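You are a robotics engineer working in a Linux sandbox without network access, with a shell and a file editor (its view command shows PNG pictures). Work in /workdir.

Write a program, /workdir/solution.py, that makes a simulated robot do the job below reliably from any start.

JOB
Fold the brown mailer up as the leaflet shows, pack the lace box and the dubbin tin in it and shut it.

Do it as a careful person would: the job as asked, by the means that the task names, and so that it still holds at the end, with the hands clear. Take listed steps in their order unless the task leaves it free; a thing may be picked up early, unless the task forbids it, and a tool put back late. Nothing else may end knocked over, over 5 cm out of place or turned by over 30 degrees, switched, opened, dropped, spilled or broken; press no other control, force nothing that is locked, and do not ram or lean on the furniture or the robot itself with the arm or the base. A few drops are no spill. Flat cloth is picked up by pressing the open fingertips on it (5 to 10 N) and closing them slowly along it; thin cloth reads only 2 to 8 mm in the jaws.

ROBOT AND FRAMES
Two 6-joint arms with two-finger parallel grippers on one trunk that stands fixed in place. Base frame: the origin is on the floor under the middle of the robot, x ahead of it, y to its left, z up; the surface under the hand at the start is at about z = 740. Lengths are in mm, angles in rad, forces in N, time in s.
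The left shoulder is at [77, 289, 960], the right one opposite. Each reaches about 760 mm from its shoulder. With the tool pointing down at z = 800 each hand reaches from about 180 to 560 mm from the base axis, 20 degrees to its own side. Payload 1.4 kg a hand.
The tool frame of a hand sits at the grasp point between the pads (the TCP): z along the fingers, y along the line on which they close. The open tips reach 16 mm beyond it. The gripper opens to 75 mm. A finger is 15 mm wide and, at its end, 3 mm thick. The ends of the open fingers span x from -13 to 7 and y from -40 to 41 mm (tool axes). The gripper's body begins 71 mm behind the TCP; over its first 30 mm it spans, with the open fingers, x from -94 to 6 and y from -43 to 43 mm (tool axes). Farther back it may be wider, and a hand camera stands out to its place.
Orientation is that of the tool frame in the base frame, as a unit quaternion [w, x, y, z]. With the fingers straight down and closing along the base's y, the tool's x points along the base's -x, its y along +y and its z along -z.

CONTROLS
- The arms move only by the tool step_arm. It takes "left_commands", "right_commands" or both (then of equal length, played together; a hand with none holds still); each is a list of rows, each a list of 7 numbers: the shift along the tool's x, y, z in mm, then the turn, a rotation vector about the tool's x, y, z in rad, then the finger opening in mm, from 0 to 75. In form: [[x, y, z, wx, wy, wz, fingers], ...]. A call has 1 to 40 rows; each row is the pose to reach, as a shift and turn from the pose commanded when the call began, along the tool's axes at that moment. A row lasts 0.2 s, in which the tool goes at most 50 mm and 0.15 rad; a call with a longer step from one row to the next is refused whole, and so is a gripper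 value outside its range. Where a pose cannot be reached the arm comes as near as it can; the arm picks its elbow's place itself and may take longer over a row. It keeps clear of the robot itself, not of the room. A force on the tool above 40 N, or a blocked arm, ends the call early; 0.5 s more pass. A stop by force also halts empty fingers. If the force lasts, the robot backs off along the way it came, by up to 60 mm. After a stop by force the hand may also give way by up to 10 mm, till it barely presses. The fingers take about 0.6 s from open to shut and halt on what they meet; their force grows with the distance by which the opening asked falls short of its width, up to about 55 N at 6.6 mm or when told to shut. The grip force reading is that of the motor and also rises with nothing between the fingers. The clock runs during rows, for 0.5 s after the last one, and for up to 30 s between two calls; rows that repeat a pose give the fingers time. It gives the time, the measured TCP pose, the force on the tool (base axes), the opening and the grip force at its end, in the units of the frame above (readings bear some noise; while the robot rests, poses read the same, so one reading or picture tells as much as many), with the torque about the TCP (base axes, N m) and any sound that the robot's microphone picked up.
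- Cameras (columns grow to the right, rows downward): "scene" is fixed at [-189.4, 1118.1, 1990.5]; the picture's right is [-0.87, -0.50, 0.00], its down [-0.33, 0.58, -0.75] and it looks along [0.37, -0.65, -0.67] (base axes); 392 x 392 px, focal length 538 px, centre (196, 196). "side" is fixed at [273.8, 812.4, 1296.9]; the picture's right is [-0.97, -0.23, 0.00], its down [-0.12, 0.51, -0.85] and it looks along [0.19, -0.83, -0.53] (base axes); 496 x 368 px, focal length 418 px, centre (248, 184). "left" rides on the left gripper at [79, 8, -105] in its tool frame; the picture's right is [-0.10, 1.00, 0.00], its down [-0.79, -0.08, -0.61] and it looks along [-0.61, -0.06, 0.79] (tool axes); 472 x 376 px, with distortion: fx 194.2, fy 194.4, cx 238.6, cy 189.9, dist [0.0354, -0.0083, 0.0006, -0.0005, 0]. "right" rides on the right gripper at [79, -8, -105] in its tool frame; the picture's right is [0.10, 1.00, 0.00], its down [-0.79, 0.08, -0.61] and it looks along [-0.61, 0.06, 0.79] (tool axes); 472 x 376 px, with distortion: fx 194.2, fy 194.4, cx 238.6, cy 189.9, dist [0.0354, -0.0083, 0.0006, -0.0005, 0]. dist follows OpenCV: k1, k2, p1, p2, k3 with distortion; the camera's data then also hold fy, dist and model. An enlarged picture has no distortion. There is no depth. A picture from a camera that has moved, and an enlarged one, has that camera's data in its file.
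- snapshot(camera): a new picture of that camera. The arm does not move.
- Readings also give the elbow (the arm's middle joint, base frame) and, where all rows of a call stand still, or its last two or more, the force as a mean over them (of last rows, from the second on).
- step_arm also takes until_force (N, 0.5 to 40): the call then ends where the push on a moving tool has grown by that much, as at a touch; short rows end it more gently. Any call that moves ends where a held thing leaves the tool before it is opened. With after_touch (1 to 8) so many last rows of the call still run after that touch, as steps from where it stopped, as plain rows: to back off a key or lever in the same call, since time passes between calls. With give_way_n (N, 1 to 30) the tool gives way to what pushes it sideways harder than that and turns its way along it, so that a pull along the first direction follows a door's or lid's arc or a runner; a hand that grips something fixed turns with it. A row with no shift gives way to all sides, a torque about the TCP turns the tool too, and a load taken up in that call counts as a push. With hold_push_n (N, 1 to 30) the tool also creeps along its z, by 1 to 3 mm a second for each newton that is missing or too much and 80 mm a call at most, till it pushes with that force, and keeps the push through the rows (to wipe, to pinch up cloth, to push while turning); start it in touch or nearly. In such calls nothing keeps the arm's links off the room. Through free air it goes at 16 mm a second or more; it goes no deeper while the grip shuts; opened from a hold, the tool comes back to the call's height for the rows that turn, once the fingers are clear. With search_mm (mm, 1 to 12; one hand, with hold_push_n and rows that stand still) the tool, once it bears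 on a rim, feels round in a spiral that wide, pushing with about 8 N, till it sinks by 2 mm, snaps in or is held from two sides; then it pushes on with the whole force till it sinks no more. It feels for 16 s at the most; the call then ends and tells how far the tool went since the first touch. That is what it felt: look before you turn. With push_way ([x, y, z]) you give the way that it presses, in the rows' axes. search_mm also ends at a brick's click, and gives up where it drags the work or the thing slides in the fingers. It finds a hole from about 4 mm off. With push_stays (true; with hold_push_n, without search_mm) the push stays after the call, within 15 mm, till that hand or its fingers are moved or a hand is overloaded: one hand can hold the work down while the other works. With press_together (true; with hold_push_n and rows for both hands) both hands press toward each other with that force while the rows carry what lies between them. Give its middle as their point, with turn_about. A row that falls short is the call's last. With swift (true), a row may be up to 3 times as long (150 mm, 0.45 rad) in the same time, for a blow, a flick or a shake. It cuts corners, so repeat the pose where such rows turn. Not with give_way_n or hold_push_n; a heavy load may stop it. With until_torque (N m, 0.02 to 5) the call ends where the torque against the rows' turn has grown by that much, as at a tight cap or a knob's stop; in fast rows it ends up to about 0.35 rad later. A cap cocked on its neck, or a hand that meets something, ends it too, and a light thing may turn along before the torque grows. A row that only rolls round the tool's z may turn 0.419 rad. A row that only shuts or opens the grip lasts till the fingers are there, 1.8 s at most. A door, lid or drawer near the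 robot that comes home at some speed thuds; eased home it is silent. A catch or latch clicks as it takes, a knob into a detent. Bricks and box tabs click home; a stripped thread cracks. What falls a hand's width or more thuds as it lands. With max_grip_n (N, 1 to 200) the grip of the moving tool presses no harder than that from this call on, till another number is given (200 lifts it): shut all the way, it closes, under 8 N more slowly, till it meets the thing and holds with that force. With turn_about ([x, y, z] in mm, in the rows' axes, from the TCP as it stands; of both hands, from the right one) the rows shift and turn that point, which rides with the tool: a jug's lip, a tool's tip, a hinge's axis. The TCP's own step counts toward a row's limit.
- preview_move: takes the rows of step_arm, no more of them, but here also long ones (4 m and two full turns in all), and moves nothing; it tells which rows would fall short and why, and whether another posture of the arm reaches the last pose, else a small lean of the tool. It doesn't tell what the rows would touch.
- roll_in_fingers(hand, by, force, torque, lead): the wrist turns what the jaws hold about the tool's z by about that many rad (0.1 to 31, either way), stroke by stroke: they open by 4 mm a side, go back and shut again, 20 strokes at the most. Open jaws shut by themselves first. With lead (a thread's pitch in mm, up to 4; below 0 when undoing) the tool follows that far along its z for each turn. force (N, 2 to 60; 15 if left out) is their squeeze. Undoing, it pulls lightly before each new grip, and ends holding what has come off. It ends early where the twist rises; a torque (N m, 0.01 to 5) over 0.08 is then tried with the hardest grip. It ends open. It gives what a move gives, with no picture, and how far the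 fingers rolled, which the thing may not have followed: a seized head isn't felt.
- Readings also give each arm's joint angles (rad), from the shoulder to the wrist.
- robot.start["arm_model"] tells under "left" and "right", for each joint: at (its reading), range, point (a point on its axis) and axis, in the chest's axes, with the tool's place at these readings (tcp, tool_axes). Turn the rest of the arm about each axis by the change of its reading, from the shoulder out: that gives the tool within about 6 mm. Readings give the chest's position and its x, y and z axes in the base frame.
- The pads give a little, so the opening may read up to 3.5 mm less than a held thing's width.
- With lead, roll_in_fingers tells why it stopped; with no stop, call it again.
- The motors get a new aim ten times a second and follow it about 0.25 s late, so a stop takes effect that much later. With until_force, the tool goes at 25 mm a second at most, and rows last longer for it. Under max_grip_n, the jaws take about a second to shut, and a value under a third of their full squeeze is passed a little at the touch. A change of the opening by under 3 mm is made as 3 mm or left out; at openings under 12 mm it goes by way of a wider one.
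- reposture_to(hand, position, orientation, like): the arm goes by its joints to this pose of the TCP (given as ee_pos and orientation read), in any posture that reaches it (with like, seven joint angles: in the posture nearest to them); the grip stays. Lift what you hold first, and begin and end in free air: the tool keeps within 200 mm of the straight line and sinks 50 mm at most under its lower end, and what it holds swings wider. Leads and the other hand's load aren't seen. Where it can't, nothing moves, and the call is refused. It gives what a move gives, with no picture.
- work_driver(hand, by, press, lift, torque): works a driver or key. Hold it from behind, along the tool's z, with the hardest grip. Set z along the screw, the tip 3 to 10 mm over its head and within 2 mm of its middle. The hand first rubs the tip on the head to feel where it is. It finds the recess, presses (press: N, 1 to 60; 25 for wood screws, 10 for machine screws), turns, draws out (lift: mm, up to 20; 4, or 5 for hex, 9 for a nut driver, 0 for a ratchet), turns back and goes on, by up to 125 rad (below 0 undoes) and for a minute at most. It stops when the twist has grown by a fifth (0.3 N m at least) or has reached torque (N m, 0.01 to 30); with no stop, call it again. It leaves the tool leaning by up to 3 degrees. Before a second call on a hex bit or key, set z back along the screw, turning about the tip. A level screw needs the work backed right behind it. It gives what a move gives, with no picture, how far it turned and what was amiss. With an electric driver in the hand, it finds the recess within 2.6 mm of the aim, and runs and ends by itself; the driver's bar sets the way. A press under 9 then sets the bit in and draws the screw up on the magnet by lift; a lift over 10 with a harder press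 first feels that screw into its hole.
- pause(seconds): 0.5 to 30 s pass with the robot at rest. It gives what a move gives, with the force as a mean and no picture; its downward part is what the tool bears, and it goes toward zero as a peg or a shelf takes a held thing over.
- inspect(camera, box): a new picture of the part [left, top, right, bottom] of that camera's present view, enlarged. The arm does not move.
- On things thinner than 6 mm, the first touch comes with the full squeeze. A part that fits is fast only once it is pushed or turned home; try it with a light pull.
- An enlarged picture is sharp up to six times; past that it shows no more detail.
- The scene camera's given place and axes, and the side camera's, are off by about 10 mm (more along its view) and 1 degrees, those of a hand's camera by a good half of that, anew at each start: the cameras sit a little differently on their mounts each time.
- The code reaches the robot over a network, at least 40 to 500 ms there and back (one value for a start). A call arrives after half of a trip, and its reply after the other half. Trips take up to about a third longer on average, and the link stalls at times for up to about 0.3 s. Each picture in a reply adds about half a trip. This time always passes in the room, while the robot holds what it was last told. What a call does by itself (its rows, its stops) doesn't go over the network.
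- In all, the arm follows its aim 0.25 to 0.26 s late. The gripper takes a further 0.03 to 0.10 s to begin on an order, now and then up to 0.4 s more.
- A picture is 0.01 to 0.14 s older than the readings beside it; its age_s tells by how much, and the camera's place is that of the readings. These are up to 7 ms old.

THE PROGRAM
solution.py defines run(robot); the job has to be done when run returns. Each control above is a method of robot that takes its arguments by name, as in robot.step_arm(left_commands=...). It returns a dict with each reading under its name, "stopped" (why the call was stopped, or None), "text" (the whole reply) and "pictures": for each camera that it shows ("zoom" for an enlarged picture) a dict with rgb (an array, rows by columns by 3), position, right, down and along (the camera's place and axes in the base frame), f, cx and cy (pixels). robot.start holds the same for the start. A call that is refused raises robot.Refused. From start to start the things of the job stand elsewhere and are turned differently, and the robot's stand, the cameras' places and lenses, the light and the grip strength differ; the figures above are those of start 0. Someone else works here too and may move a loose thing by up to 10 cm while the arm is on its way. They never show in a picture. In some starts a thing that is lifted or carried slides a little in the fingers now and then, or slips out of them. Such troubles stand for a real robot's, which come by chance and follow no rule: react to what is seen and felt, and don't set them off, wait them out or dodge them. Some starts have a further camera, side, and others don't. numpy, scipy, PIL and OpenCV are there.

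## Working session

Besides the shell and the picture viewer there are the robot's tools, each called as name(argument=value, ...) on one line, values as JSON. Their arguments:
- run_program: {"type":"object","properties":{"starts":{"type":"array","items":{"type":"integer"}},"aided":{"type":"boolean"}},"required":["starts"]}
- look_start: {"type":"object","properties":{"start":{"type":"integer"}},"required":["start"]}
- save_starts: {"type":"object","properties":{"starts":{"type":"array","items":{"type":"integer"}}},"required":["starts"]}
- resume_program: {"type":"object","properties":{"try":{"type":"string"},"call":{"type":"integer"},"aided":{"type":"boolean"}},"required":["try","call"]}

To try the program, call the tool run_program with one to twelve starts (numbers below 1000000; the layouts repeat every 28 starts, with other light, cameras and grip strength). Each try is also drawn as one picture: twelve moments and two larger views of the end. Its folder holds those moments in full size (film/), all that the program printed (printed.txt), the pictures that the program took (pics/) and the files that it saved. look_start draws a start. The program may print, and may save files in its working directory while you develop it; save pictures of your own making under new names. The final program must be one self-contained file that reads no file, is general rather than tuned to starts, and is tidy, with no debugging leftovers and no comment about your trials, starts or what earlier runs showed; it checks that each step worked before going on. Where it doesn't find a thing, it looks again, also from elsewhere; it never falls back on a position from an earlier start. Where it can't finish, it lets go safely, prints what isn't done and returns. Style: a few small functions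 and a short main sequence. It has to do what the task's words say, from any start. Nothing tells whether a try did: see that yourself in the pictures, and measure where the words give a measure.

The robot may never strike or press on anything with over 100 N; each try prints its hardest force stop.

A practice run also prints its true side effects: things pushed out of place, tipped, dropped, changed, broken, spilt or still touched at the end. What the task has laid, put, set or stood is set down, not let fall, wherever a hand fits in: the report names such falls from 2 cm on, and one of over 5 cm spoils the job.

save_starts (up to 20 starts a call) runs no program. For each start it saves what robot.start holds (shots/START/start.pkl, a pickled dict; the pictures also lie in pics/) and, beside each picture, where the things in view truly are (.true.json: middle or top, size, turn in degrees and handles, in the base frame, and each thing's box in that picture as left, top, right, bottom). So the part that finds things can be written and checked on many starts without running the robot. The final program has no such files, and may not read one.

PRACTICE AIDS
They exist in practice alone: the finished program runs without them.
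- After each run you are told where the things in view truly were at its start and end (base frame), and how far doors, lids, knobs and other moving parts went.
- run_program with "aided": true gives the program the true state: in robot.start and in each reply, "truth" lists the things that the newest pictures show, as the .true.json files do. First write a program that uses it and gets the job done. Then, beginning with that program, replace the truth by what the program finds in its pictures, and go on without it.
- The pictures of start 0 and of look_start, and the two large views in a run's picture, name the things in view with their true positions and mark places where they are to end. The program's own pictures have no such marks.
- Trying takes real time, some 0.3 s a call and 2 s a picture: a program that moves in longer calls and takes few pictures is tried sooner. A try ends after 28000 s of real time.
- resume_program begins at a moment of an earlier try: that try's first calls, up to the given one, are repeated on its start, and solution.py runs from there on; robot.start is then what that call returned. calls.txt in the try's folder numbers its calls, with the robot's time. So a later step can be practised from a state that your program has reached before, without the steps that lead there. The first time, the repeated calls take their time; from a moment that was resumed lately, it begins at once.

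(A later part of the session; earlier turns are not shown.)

```bash
cd /workdir && ls && wc -l src/*.py
```

```text
__pycache__
b.sh
cache
cal2.pkl
cal41.pkl
clear.py
dev
dry.py
geo.py
hist.py
kit.py
last.py
lg.py
mont.py
old
ov.py
p.sh
pics
runs
shots
shots.py
solution.py
src
start0
t.py
t1.py
t2.py
t3.py
v
   69 src/a_geom.py
  202 src/b_arm.py
  166 src/c_vis.py
   37 src/d_card.py
   95 src/dev.py
  153 src/e_see.py
  248 src/f_bench.py
  182 src/g_fold.py
   90 src/h_lid.py
  133 src/i_pack.py
   83 src/w_main.py
    5 src/x_all.py
   27 src/x_probe.py
 1490 total
```

```bash
cd /workdir && cat src/a_geom.py src/b_arm.py
```

```text
import re
from contextlib import suppress

import cv2
import numpy as np
from scipy.ndimage import map_coordinates
from scipy.optimize import least_squares
from scipy.spatial.transform import Rotation

inv, norm = np.linalg.inv, np.linalg.norm


class Failed(Exception):
    """A step that could not be completed."""


# ---------------------------------------------------------------- poses

def pose(p=(0, 0, 0), R=np.eye(3)):
    T = np.eye(4)
    T[:3, :3], T[:3, 3] = R, p
    return T


def rot(v):
    return cv2.Rodrigues(np.array(v, float))[0]


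def rotvec(R):
    return Rotation.from_matrix(R).as_rotvec()


def rx(deg):
    return rot([np.radians(deg), 0, 0])


def ry(deg):
    return rot([0, np.radians(deg), 0])


def rz(deg):
    return rot([0, 0, np.radians(deg)])


def apply(T, P):
    return np.asarray(P, float) @ T[:3, :3].T + T[:3, 3]


def twist(x):
    """A small displacement: three shifts in mm and three turns in degrees."""
    return pose(x[:3], rot(np.radians(x[3:6])))


def untwist(T):
    return np.r_[T[:3, 3], np.degrees(rotvec(T[:3, :3]))]


def between(A, B, t):
    return pose(A[:3, 3] + t * (B[:3, 3] - A[:3, 3]), A[:3, :3] @ rot(t * rotvec(A[:3, :3].T @ B[:3, :3])))


def heading(T):
    return np.degrees(np.arctan2(T[1, 0], T[0, 0]))


def wrap(deg):
    return (deg + 180) % 360 - 180


# ---------------------------------------------------------------- arms

SIDE = {'left': 1, 'right': -1}
OTHER = {'left': 'right', 'right': 'left'}
Q_LOW = np.array([-2.58, -1.535, .035, -1.535, .035, -2.059])
Q_HIGH = np.array([3.02, 2.059, 3.054, 1.535, 3.106, 2.059])
MASSES = [(1, (0, 0, 132), 1.47), (2, (-54, 0, 121), .98), (3, (-54, 0, 58), .47), (4, (0, 0, 5), .4), (5, (0, 0, 60), .75)]
SOFTNESS = np.array([.0038, .004, .0035, .056, .05, .05])
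FLEX = np.radians([.05, .05, .05, .4, .4, .4])
DOWN = np.diag([-1., 1, -1])
TIP = pose((0, 0, 16))
HULL = np.array([(x, s * y, z) for x, y, z in ((6, 62, -68), (-70, 62, -68), (-94, 43, -95), (125, 25, -135)) for s in (-1, 1)])


def joint_axes(s):
    return np.array([(0, 0, -s), (0, 1, 0), (0, 1, 0), (0, 1, 0), (-s, 0, 0), (0, 0, -s)], float)


def links(s, q):
    """The frames of the six links and of the TCP; s is 1 for the left arm and -1 for the right."""
    places = [(60, 300 * s, 960), (20, 0, 0), (0, 0, 264), (-60, 0, 245), (0, 0, 74), (0, 0, 0)]
    T, out = np.eye(4), []
    for p, axis, angle in zip(places, joint_axes(s), q - [0, 0, 0, 0, np.pi / 2, 0]):
        T = T @ pose(p, rot(axis * angle))
        out.append(T)
    return out + [T @ pose((44, 0, 166.6))]


def solve_joints(s, T):
    """The joint angles for a TCP pose, and their margin in rad (negative where it is out of reach)."""
    R = T[:3, :3]
    w = T[:3, 3] - R @ [44, 0, 166.6] - [60, 300 * s, 960]
    azimuth = np.arctan2(w[1], w[0])
    Z = rot([0, 0, -azimuth])
    w, z = Z @ w, Z @ R[:, 2]
    pitch, yaw = np.arctan2(z[0], z[2]) % (2 * np.pi), np.arcsin(np.clip(z[1], -1, 1))
    r, u, fore = w[0] - 74 * np.sin(pitch) - 20, w[2] - 74 * np.cos(pitch), np.hypot(60, 245)
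    c = (r * r + u * u - 264 ** 2 - fore ** 2) / (2 * 264 * fore)
    bend = np.arccos(np.clip(c, -1, 1))
    shoulder = np.arctan2(r, u) - np.arctan2(fore * np.sin(bend), 264 + fore * np.cos(bend))
    elbow = bend + np.arctan2(60, 245)
    M = (rot([0, pitch, 0]) @ rot([-yaw, 0, 0])).T @ Z @ R
    q = np.array([-s * azimuth, shoulder, elbow, pitch - shoulder - elbow, np.pi / 2 + s * yaw, -s * np.arctan2(M[1, 0], M[0, 0])])
    return q, min((q - Q_LOW).min(), (Q_HIGH - q).min(), bend - .3 if c < 1 else .7 - c)


def gravity_torque(s, q):
    L = links(s, q)
    weights = np.array([[*apply(L[k], p), 1] for k, p, _ in MASSES]) * np.array([[m] for *_, m in MASSES])
    beyond = np.cumsum(weights[::-1], 0)[::-1]
    torque = np.zeros(6)
    for j in range(1, 5):
        x, y, _ = beyond[j - 1, :3] - beyond[j - 1, 3] * L[j][:3, 3]
        torque[j] = L[j][:3, :3] @ joint_axes(s)[j] @ [-y, x, 0] * 9.81e-3
    return torque


class Arm:
    """One arm with its errors: joint zeros (6), camera mount (6), foot (3) and sag (2)."""
    SPREAD = np.array([2.] * 6 + [4, 6, 7, 1.5, 1.5, 2.] + [3, 6, 1.5] + [.02, .2])

    def __init__(self, name, start):
        self.name, self.s, self.errors = name, SIDE[name], np.zeros(17)
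        self.given_mount = inv(self.read(start)) @ camera_pose(start['pictures'][name])
        self.command, self.gap, self.adrift = self.read(start), 75, False

    def read(self, reply):
        w, x, y, z = reply[self.name + '_orientation']
        return pose(reply[self.name + '_ee_pos'], Rotation.from_quat([x, y, z, w]).as_matrix())

    def joints(self, reply):
        return np.delete(np.array(reply[self.name + '_joint angles'], float), 2)

    def bend(self, q, e):
        give = np.repeat([.05 + e[15], .5 + e[16]], 3)
        return np.radians(e[:6] + give * gravity_torque(self.s, q))

    def true(self, q, e=None):
        """Where the fingertips really are at these joint readings."""
        e = self.errors if e is None else e
        return pose(e[12:15]) @ links(self.s, q + self.bend(q, e))[-1] @ TIP

    def mount(self, e=None):
        """The camera in the fingertip frame."""
        return inv(TIP) @ self.given_mount @ twist((self.errors if e is None else e)[6:12])

    def solve(self, T):
        """The joint readings that put the fingertips at T, and their margin."""
        q, margin = solve_joints(self.s, pose(-self.errors[12:15]) @ T @ inv(TIP))
        q = q - self.bend(q, self.errors)
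        return q, min(margin, (q - Q_LOW).min(), (Q_HIGH - q).min())

    def aim(self, T):
        q, margin = self.solve(T)
        if margin < 0:
            raise Failed(f'the {self.name} hand cannot reach {np.round(T[:3, 3])} {np.round(q, 2)}')
        return links(self.s, q)[-1]

    def ease(self, T):
        """The margin of the joints at T; negative also where the hand would meet the robot's platform."""
        q, margin = self.solve(T)
        P = apply(links(self.s, q)[-1] @ TIP, HULL)
        return -1 if ((P[:, 0] < 160) & (P[:, 2] < 880)).any() else margin

    def torques(self, q, force, point=(0, 0, 0)):
        L = links(self.s, q)
        tip = apply(L[-1] @ TIP, point)
        return np.array([L[j][:3, :3] @ axis @ np.cross(tip - L[j][:3, 3], force) for j, axis in enumerate(joint_axes(self.s))]) / 1000

    def pressing(self, T, force, point=(0, 0, 0)):
        """The pose to ask for so that the soft arm, with its fingertips at T, presses with this force at a point of them."""
        q = self.solve(T)[0]
        return self.true(q + SOFTNESS * self.torques(q, force, point))

    def target(self):
        return self.true(solve_joints(self.s, self.command)[0])

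    def swing(self, A, B):
        """A path from A to B that is straight in the joints."""
        a, b = self.solve(A)[0], self.solve(B)[0]
        return [self.true(a + (b - a) * t) for t in np.linspace(0, 1, int(abs(a - b).max() / .1) + 2)[1:-1]] + [B]


def spaced(A, path, step, turn):
    out = []
    for B in path:
        n = int(max(norm(B[:3, 3] - A[:3, 3]) / step, norm(rotvec(A[:3, :3].T @ B[:3, :3])) / turn) - 1e-6) + 1
        out += [between(A, B, (k + 1) / n) for k in range(n)]
        A = B
    return out


class Rig:
    """Both arms, moved by the true poses of their fingertips."""

    def __init__(self, robot):
        self.robot, self.reply, self.clicks = robot, robot.start, 0
        self.arms = {h: Arm(h, robot.start) for h in SIDE}
        self.gains = {camera: balance(picture) for camera, picture in robot.start['pictures'].items()}

    def at(self, h):
        arm, q = self.arms[h], self.arms[h].joints(self.reply)
        return arm.true(q + FLEX * arm.torques(q, self.force(h)))

    def force(self, h):
        return np.array(self.reply[h + '_contact_force'])

    def move(self, paths, gaps=None, step=30, turn=.12, rest=0, **options):
        """Plays paths (hand: pose or list of poses) together; returns why the robot stopped, if it did."""
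        rows = {}
        for h in {**paths, **(gaps or {})}:
            arm, path = self.arms[h], paths.get(h)
            arm.gap = (gaps or {}).get(h, arm.gap)
            path = [] if path is None else spaced(arm.target(), path if isinstance(path, list) else [path], step, turn)
            rows[h] = [arm.aim(T) for T in path] or [arm.command]
        n = max(map(len, rows.values())) + rest
        for k in range(0, n, 40):
            stop = self.play({h: (r + r[-1:] * n)[k:min(n, k + 40)] for h, r in rows.items()}, options)
            if stop:
                return stop

    def play(self, rows, options):
        commands = {}
        for h, path in rows.items():
            steps = [inv(self.arms[h].command) @ T for T in path]
            commands[h + '_commands'] = [np.r_[T[:3, 3], rotvec(T[:3, :3]), self.arms[h].gap].tolist() for T in steps]
        self.reply = self.robot.step_arm(**commands, **options)
        self.clicks += str(self.reply.get('heard')).count('click')
        short = {key.split()[0]: text for key, text in self.reply.items() if 'out of reach' in key}
        last = min([int(re.search(r'\d+', text)[0]) for text in short.values()], default=0)
        for h, arm in self.arms.items():
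            if self.reply['stopped']:
                arm.command, arm.adrift = arm.read(self.reply), False
            elif h in short:
                arm.command, arm.adrift = arm.aim(arm.pressing(self.at(h), -self.force(h))), True
            elif h in rows:
                arm.command = rows[h][last - 1]
        return self.reply['stopped'] or short

    def resettle(self, h):
        """After a row that fell short, the commanded pose is known only roughly; this sets it anew."""
        arm = self.arms[h]
        x, y, z, w = Rotation.from_matrix(arm.command[:3, :3]).as_quat()
        with suppress(self.robot.Refused):
            self.reply, arm.adrift = self.robot.reposture_to(hand=h, position=arm.command[:3, 3].tolist(), orientation=[w, x, y, z]), False

    def look(self, camera):
        """A new picture; that of a hand's camera carries the arm's joint readings."""
        picture = dict(self.robot.snapshot(camera=camera)['pictures'][camera])
        picture['rgb'] = (picture['rgb'] * self.gains[camera]).astype(np.float32)
        if camera in SIDE:
            picture.update(hand=camera, joints=self.arms[camera].joints(self.reply))
        return picture

    def eye(self, picture, e=None):
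        """Where the camera of this picture really was."""
        if 'hand' not in picture:
            return camera_pose(picture)
        arm = self.arms[picture['hand']]
        return arm.true(picture['joints'], e) @ arm.mount(e)
```

```bash
cd /workdir && cat src/c_vis.py src/d_card.py src/e_see.py
```

```text
# ---------------------------------------------------------------- the flat blank and the cameras

TABLE, CARD = 740., 3.
HALF = np.array([
    (0, -111), (7, -113.5), (10.5, -121.7), (95, -121.7), (95, -120), (125, -118), (150, -103.5), (150, -66), (146, -62),
    (98, -62), (98, -60.3), (161.5, -60.3), (161.5, -56.8), (229, -53.8), (229, -43), (232, -42), (232, -22), (229, -21),
    (229, 21), (232, 22), (232, 42), (229, 43), (229, 53.8), (161.5, 56.8), (161.5, 60.3), (98, 60.3), (98, 62), (146, 62),
    (150, 66), (150, 103.5), (125, 118), (95, 120), (88, 123), (101, 128.5), (113, 137.5), (128, 153.5), (141, 173),
    (141, 212), (88, 229), (87.5, 236.4), (82, 236.4), (82, 275), (80, 283), (76, 289), (70, 292.5), (63, 293.5), (0, 293.5)])
OUTLINE = np.vstack([HALF, (HALF * [-1, 1])[-2:0:-1]])


def camera_pose(c):
    return pose(c['position'], Rotation.from_matrix(np.c_[c['right'], c['down'], c['along']]).as_matrix())


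def pixels(c, P):
    """Projects points given in the camera's frame."""
    z = np.maximum(P[..., 2], 1.)
    x, y = P[..., 0] / z, P[..., 1] / z
    if 'dist' in c:
        k, r = c['dist'], np.minimum(x * x + y * y, 3.)
        g = 1 + k[0] * r + k[1] * r * r
        x, y = x * g + 2 * k[2] * x * y + k[3] * (r + 2 * x * x), y * g + k[2] * (r + 2 * y * y) + 2 * k[3] * x * y
    return np.stack([c['f'] * x + c['cx'] - .5, c.get('fy', c['f']) * y + c['cy'] - .5], -1)


def sample(image, u):
    return map_coordinates(image, [u[..., 1], u[..., 0]], order=1, cval=np.nan)


def balance(c):
    """The gains of red, green and blue that take a camera's colour cast off the teal table."""
    rgb = c['rgb'] + 2.
    red, _, blue = np.log(rgb / rgb[..., 1:2]).T
    table = ((red < -.25) & (abs(blue) < .2)).T & (rgb[..., 1] > 50)
    return np.array([64, 97, 92]) / np.median(rgb[table], 0) if table.sum() > 500 else np.ones(3)


def shades(c):
    """How brown (above 0) or teal (below 0) each pixel is, its red level, and how blue (above 0) or yellow it is."""
    if 'shades' not in c:
        red, green, blue = cv2.split(cv2.GaussianBlur(c['rgb'].astype(np.float32), (0, 0), .6))
        total = red + green + blue + 20
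        c['shades'] = (red - green) / total, red, (blue - green) / total
    return c['shades']


def rim(polygon, step=4.):
    """Points along the longer edges of a polygon, with their outward normals."""
    P, N = [], []
    for a, b in zip(polygon, np.roll(polygon, -1, 0)):
        length = norm(b - a)
        if length >= 8:
            n = int(length / step)
            P += [[*(a + (b - a) * (k + .5) / n), 0] for k in range(n)]
            N += [[(b - a)[1] / length, (a - b)[0] / length, 0]] * n
    return np.array(P), np.array(N)


def across(c, X, P, along, out, reach):
    """Short pixel lines across a model's edge: their middles, directions, offsets and points."""
    u = pixels(c, apply(X, P))
    t = pixels(c, apply(X, P + along)) - u
    n = np.c_[t[:, 1], -t[:, 0]] / (norm(t, axis=1)[:, None] + 1e-9)
    n *= np.sign(((pixels(c, apply(X, P + out)) - u) * n).sum(1))[:, None]
    s = np.arange(-reach - 4, reach + 4.1, .5)
    return u, n, s[8:-8], u[:, None] + n[:, None] * s[None, :, None]


def peak(d, s):
    """The offset and height of the top of each row of d."""
    d = np.nan_to_num(d)
    i, k = np.arange(len(d)), np.clip(d.argmax(1), 1, d.shape[1] - 2)
    a, b, c = d[i, k - 1], d[i, k], d[i, k + 1]
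    return s[k] + .25 * np.clip((a - c) / np.minimum(a - 2 * b + c, -1e-6), -1, 1), b


def card_edges(c, X, P, N, reach):
    """Where the picture turns from card to table across these edge points."""
    u, n, s, lines = across(c, X, P, np.cross([0, 0, 1], N), N, reach)
    hue, red = (sample(m, lines) for m in shades(c)[:2])
    drop = np.where((hue[:, 2:-14] > .02) & (hue[:, 16:] < -.05), 1 - red[:, 9:-7] / red[:, 7:-9], 0)
    offset, height = peak(drop, s)
    ok = (height > .08) & (apply(X, P)[:, 2] > 20)
    return P[ok], (u + n * offset[:, None])[ok], n[ok]


def edge_misses(c, X, edges):
    P, found, n = edges
    return ((pixels(c, apply(X, P)) - found) * n).sum(1)


def fit_outline(c, X, reaches=(26, 20, 14, 10, 6, 4, 3, 2)):
    """Refines X, the flat blank in the camera's frame; also gives the weight matrix of its error."""
    P, N = rim(OUTLINE)
    P, N = (v[(abs(abs(P[:, 1]) - 61) > 2) | (abs(P[:, 0]) > 150)] for v in (P, N))
    for reach in reaches:
        edges = card_edges(c, X, P, N, reach)
        if len(edges[0]) < 70:
            return None
        hold = np.repeat([reach * .1 if reach > 5 else .02, .05], 3)
        fit = least_squares(lambda x: np.r_[edge_misses(c, twist(x) @ X, edges), x * hold], np.zeros(6), loss='cauchy', f_scale=reach / 5)
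        X = twist(fit.x) @ X
    if np.median(abs(fit.fun[:-6])) > .5:
        return None
    spread = inv(fit.jac.T @ fit.jac) * 1.5 ** 2 + np.diag([.6, .6, .6, .15, .15, .15]) ** 2
    return X, np.linalg.cholesky(inv(spread)).T


def finger_edges(arm, pictures):
    """The outline of the open fingers in the hand's pictures, which ties the camera to the fingertips."""
    c = pictures[0]
    green = cv2.GaussianBlur(np.mean([p['rgb'][..., 1] for p in pictures], 0), (0, 0), .6)
    z = np.r_[np.arange(-24., -3, 2), np.arange(-62., -31, 2)]
    side = np.c_[0 * z + 6, 37.5 + np.interp(z, [-68, -27, 0], [24.4, 7.4, 3.1]), z]
    slope = np.c_[0 * z, np.where(z > -27, -.16, -.41), 0 * z + 1]
    P = np.vstack([side, [(6, 39.2, .3)] * 6])
    along = np.vstack([slope, [(0, 1, 0)] * 6])
    out = np.array([(0, 1, 0)] * len(z) + [(0, 0, 1)] * 6)
    P, along, out = (np.vstack([v, v * [1, -1, 1]]) for v in (P, along, out))
    X = inv(arm.mount())
    for reach in (24, 16, 10, 5, 3):
        u, n, s, lines = across(c, X, P, along, out, reach)
        g = sample(green, lines)
        offset, height = peak((g[:, 10:-6] - g[:, 6:-10]) / g[:, 6:-10], s)
        ok = (height > .1) & ((out[:, 2] == 0) | (reach < 12))
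        edges = P[ok], (u + n * offset[:, None])[ok], n[ok]
        fit = least_squares(lambda x: np.r_[edge_misses(c, twist(x) @ X, edges), x * np.repeat([.1, .5], 3)], np.zeros(6), loss='cauchy', f_scale=reach / 5)
        X = twist(fit.x) @ X
    return edges


def on_table(x):
    """The mailer's frame from its place and heading: x to its right, y to its back, z up from the top of its floor."""
    return pose((x[0], x[1], TABLE + CARD), rz(x[2]))


def calibrate(rig, series):
    """Fits both arms' errors to series of views (picture, blank in the camera, weight), in each of which the blank lay still.
    Gives the blank's place in the last series and how far each of its views disagrees."""
    own = {h: [c for views in series for c, _, _ in views if c['hand'] == h] for h in SIDE}
    fingers = {h: finger_edges(rig.arms[h], own[h]) for h in SIDE}
    places = [rig.eye(views[0][0]) @ views[0][1] for views in series]

    def misses(x):
        e = {'left': x[:17], 'right': x[17:34]}
        out = [np.r_[e[h] / Arm.SPREAD, edge_misses(own[h][0], inv(arm.mount(e[h])), fingers[h])] for h, arm in rig.arms.items()]
        for views, place in zip(series, x[34:].reshape(-1, 3)):
            out += [W @ untwist(inv(rig.eye(c, e[c['hand']])) @ on_table(place) @ inv(X)) for c, X, W in views]
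        return np.concatenate(out)

    first = np.concatenate([arm.errors for arm in rig.arms.values()] + [(*M[:2, 3], heading(M)) for M in places])
    fit = least_squares(misses, first, loss='soft_l1', f_scale=1.5, ftol=1e-4, max_nfev=40)
    rig.arms['left'].errors, rig.arms['right'].errors = fit.x[:17], fit.x[17:34]
    return on_table(fit.x[-3:]), np.sqrt((fit.fun[-6 * len(series[-1]):].reshape(-1, 6) ** 2).mean(1))


def hand(h, p, lean=0., tip=0., roll=0.):
    """A fingertip pose, written for the right hand (the left is its mirror image) with x to the right and y ahead.
    At rest the fingers point down and the camera faces the robot. roll swings the camera to the hand's own side,
    then tip points the fingers away from the robot and lean points them at the middle."""
    s = -SIDE[h]
    return pose((s * p[0], p[1], p[2]), ry(s * lean) @ rx(tip) @ rz(s * roll + 90) @ DOWN)


# ---------------------------------------------------------------- the mailer's panels

def panels():
    """Each panel's parent, a point of its crease, its way outward and its outline, all on the flat blank."""
    def whole(half):
        return half + [(-x, y) for x, y in half[::-1]]

    out = {'floor': (None, (0, 0), (0, 1), whole([(98, -59), (98, 59)])),
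           'front': ('floor', (0, -59), (0, -1), whole([(10.5, -121.7), (95, -121.7), (95, -59)])),
           'back': ('floor', (0, 59), (0, 1), whole([(95, 59), (95, 122)])),
           'lid': ('back', (0, 122), (0, 1), whole([(87.5, 122), (87.5, 236.4)])),
           'tuck': ('lid', (0, 236.4), (0, 1), whole([(82, 236.4), (82, 275), (76, 289), (63, 293.5)]))}
    ear = [(95, 62), (146, 62), (150, 66), (150, 103.5), (125, 118), (95, 120)]
    for h, s in SIDE.items():
        for name, parent, shape in (
                ('outer', 'floor', [(98.3, -60.3), (161.3, -60.3), (161.3, 60.3), (98.3, 60.3)]),
                ('top', h + ' outer', [(161.3, -56.8), (168.1, -56.8), (168.1, 56.8), (161.3, 56.8)]),
                ('inner', h + ' top', [(168.1, -56.5), (229, -53.8), (229, 53.8), (168.1, 56.5)]),
                ('front ear', 'front', [(x, -y) for x, y in ear[::-1]]), ('back ear', 'back', ear),
                ('wing', 'lid', [(87.3, 123), (101, 128.5), (113, 137.5), (128, 153.5), (141, 173), (141, 212), (87.3, 229)])):
            out[f'{h} {name}'] = (parent, (-s * shape[0][0], 0), (-s, 0), [(-s * x, y) for x, y in shape])
    return out


PANELS = panels()


def folded(name, angles):
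    """The move that takes a panel from the flat blank to its place at these crease angles."""
    parent, point, way, _ = PANELS[name]
    if parent is None:
        return np.eye(4)
    crease = pose((*point, -CARD / 2))
    turn = rot(np.radians(angles.get(name, 0.)) * np.array([way[1], -way[0], 0]))
    return folded(parent, angles) @ crease @ pose(R=turn) @ inv(crease)


# ---------------------------------------------------------------- seeing the part-folded mailer

def counterclockwise(polygon):
    P = np.array(polygon, float)
    return P if cv2.contourArea(P.astype(np.float32), True) > 0 else P[::-1]


RIMS = {name: rim(counterclockwise(panel[3])) for name, panel in PANELS.items()}
CORNERS = {name: np.array([(x, y, z) for x, y in panel[3] for z in (0, -CARD)]) for name, panel in PANELS.items()}


def covered(c, X, angles):
    """The pixels that the mailer would cover, X being its frame as seen from the camera."""
    mask = np.zeros(c['rgb'].shape[:2], np.uint8)
    for name in PANELS:
        P = apply(X @ folded(name, angles), np.vstack([CORNERS[name], RIMS[name][0][::6]]))
        P = P[P[:, 2] > 15]
        if len(P) > 2:
            cv2.fillConvexPoly(mask, cv2.convexHull((pixels(c, P) * 8).astype(np.int32)), 1, shift=3)
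    return mask


def silhouette(c, X, angles, reach, near):
    """For each panel, the rim points that stand against the table, and where the picture shows them."""
    mask, out = covered(c, X, angles), {}
    tint = cv2.GaussianBlur(c['rgb'][..., 0].astype(np.float32) - c['rgb'][..., 1], (0, 0), .7)
    for name, (P, N) in RIMS.items():
        Y, along = X @ folded(name, angles), np.cross([0, 0, 1], N)
        u, n, _, _ = across(c, Y, P, along, N, reach)
        P = P - np.outer(((pixels(c, apply(Y, P - [0, 0, CARD])) - u) * n).sum(1) > 0, [0, 0, CARD])
        u, n, s, lines = across(c, Y, P, along, N, reach)
        hue, t = sample(shades(c)[0], lines), sample(tint, lines)
        offset, height = peak(np.where((hue[:, 4:-12] > .02) & (hue[:, 13:-3] < -.05), t[:, 7:-9] - t[:, 9:-7], 0), s)
        ok = (height > 4) & (apply(Y, P)[:, 2] > 40) & (norm(apply(Y, P), axis=1) < near) & (sample(mask.astype(np.float32), u + 2.5 * n) < .5)
        if ok.any():
            out[name] = P[ok], (u + n * offset[:, None])[ok], n[ok]
    return out


def likeness(views, M, angles):
    """Card that the model covers, less table that it covers."""
    hues = [shades(c)[0][covered(c, inv(E) @ M, angles) > 0] for c, E in views]
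    return sum((hue > .02).sum() - 2 * (hue < -.05).sum() for hue in hues)


def fit_mailer(views, M, angles, doubt, near=600):
    """Refines the mailer's place and the crease angles named in doubt (name: degrees) from views (picture, camera).
    Also gives the spread of the place, in mm at a corner of the floor."""
    angles, names = dict(angles), list(doubt)
    for name in [name for name in names if doubt[name] > 10] * 2:
        tries = angles.get(name, 0) + np.linspace(-1, 1, 21) * 2 * doubt[name]
        angles[name] = max(tries, key=lambda a: likeness(views, M, {**angles, name: a}) - abs(a - tries[10]))
    x0 = np.r_[M[:2, 3], heading(M), [angles.get(name, 0) for name in names]]
    x, spread = x0, np.r_[10, 10, 5, [doubt[name] for name in names]]

    def misses(x, edges, scale):
        now = {**angles, **dict(zip(names, x[3:]))}
        off = [edge_misses(c, inv(E) @ on_table(x) @ folded(name, now), e) for (c, E), own in zip(views, edges) for name, e in own.items()]
        return np.concatenate([(x - x0) / spread] + [np.sign(r) * scale * np.sqrt(np.log1p((r / scale) ** 2)) for r in off])

    for reach in (16, 10, 6, 4, 3):
        edges = [silhouette(c, inv(E) @ on_table(x), {**angles, **dict(zip(names, x[3:]))}, reach, near) for c, E in views]
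        fit = least_squares(misses, x, args=(edges, max(1, reach / 4)), bounds=(x0 - 3 * spread, x0 + 3 * spread), ftol=1e-3)
        x = fit.x
    variance = np.diag(np.linalg.pinv(fit.jac.T @ fit.jac)) * 9
    return on_table(x), {**angles, **dict(zip(names, x[3:]))}, np.sqrt(variance[:3] @ [1, 1, 4])


CELL = 4.
GRID = np.stack(np.meshgrid(np.arange(80., 880, CELL), np.arange(-660., 760, CELL), indexing='ij'), -1)


def from_above(c, E, image, z=TABLE):
    """An image of this picture laid out on the grid of the table; zero where it doesn't show."""
    P = apply(inv(E), np.dstack([GRID, np.full(GRID.shape[:2], z)]))
    return np.nan_to_num(sample(image.astype(np.float32), pixels(c, P))) * (P[..., 2] > 40)


def search_blank(views, turns=range(-180, 180, 4)):
    """The place at which the flat blank's shape best matches the views, and the share of it that agrees."""
    seen = np.clip(sum(from_above(c, E, 1. * (shades(c)[0] > .02) - (shades(c)[0] < -.05)) for c, E in views), -1, 1)
    seen, best = cv2.copyMakeBorder(seen.astype(np.float32), 82, 82, 82, 82, cv2.BORDER_CONSTANT), (0, None)
    for turn in turns:
        shape = np.zeros((165, 165), np.uint8)
        cv2.fillPoly(shape, [np.int32((OUTLINE @ rz(turn)[:2, :2].T / CELL + 82)[:, ::-1] * 8)], 1, shift=3)
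        shape = 2. * shape - cv2.dilate(shape, np.ones((13, 13)))
        score = cv2.matchTemplate(seen, shape.astype(np.float32), cv2.TM_CCORR) / abs(shape).sum()
        if score.max() > best[0]:
            best = score.max(), on_table([*GRID.reshape(-1, 2)[score.argmax()], turn])
    return best[1], best[0]


def free_stretch(views):
    """The x of the table's near edge and of the white leaflet's foot."""
    teal = sum(from_above(c, E, shades(c)[0] < -.06) for c, E in views)
    white = sum(from_above(c, E, (c['rgb'].min(2) > 125) & (abs(shades(c)[2]) < .03)) for c, E in views)
    middle = abs(GRID[..., 1]) < 300
    leaflet = ((white > teal + .5) & middle & (GRID[..., 0] > 520)).sum(1) > 6
    return GRID[((teal > .5) & middle).sum(1) > 25, 0, 0].min(initial=300), GRID[leaflet, 0, 0].min(initial=800)


# ---------------------------------------------------------------- seeing the things to pack

def prism(outline, height):
    return np.array([(x, y, z) for x, y in outline for z in (0, height)], float)


LACE_BOX = dict(name='lace box', hand='right', width=40, squeeze=10, turns=(0, 180), tint=(-1, -.17), waits=(360, -455), way=[26],
                corners=prism([(x, y) for x in (-47.5, 47.5) for y in (-20, 20)], 17))
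TIN = dict(name='dubbin tin', hand='left', width=52, squeeze=18, turns=range(0, 360, 30), tint=(.03, 1), waits=(380, 455), way=[58, 48],
           corners=prism([(26 * np.cos(a), 26 * np.sin(a)) for a in np.radians(range(0, 360, 15))], 18))


def on_plane(c, E, u, z):
    """Where the rays through these pixels meet the level z."""
    K = np.array([[c['f'], 0, c['cx'] - .5], [0, c.get('fy', c['f']), c['cy'] - .5], [0, 0, 1]])
    flat = cv2.undistortPoints(u[:, None].astype(float), K, np.array(c.get('dist', np.zeros(5)), float))[:, 0]
    rays = np.c_[flat, np.ones(len(u))] @ E[:3, :3].T
    return E[:3, 3] + rays * ((z - E[2, 3]) / np.minimum(rays[:, 2], -.05))[:, None]


def fit_item(c, E, item, blob, z):
    """The pose in which the item's outline fits this blob of pixels, and the share of that outline's area that the blob fills."""
    def outline(x):
        u = pixels(c, apply(inv(E) @ pose((*x[:2], z), rz(x[2])), item['corners']))
        return u[cv2.convexHull(u.astype(np.float32), returnPoints=False)[:, 0]]

    def misses(x):
        a = outline(x)
        d = np.roll(a, -1, 0) - a
        out = np.c_[d[:, 1], -d[:, 0]] / (norm(d, axis=1)[:, None] + 1e-9)
        return np.r_[((edge[:, None] - a) * out).sum(2).max(1) + .5, (x - first) / 30]

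    hue, _, blue = (sample(m, blob + 4 * (blob - blob.mean(0)) / (norm(blob - blob.mean(0), axis=1)[:, None] + 1e-9)) for m in shades(c))
    edge = blob[(hue < -.06) | (blue < -.06) & (blue > -.17)]
    (x, y), sides, turn = cv2.minAreaRect(on_plane(c, E, blob, z + 9)[:, :2].astype(np.float32))
    first = np.array([x, y, turn + 90 * (sides[0] < sides[1])])
    fit = least_squares(misses, first, loss='cauchy', max_nfev=30)
    share = cv2.contourArea(cv2.convexHull(blob.astype(np.float32))) / (cv2.contourArea(outline(fit.x).astype(np.float32)) + 1)
    sound = len(edge) > len(blob) / 3 and np.median(abs(fit.fun)) < 1.2 and share < 1.25
    return pose((*fit.x[:2], z), rz(0 if item is TIN else fit.x[2])), share * sound


def see_item(c, E, item, z=TABLE, least=.5):
    """The item's pose, if the picture shows enough of it; z is the level of its foot."""
    blue = shades(c)[2]
    mask = cv2.medianBlur(np.uint8((blue > item['tint'][0]) & (blue < item['tint'][1])), 3)
    blobs = cv2.findContours(cv2.morphologyEx(mask, cv2.MORPH_CLOSE, np.ones((5, 5))), cv2.RETR_EXTERNAL, cv2.CHAIN_APPROX_NONE)[0]
    fits = [fit_item(c, E, item, blob[:, 0] * 1., z) for blob in sorted(blobs, key=len)[-6:] if len(blob) > 30]
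    fits = [(X, share) for X, share in fits if share > least and 100 < X[0, 3] < 800 and abs(X[1, 3]) < 740]
    return max(fits, key=lambda fit: fit[1])[0] if fits else None
```

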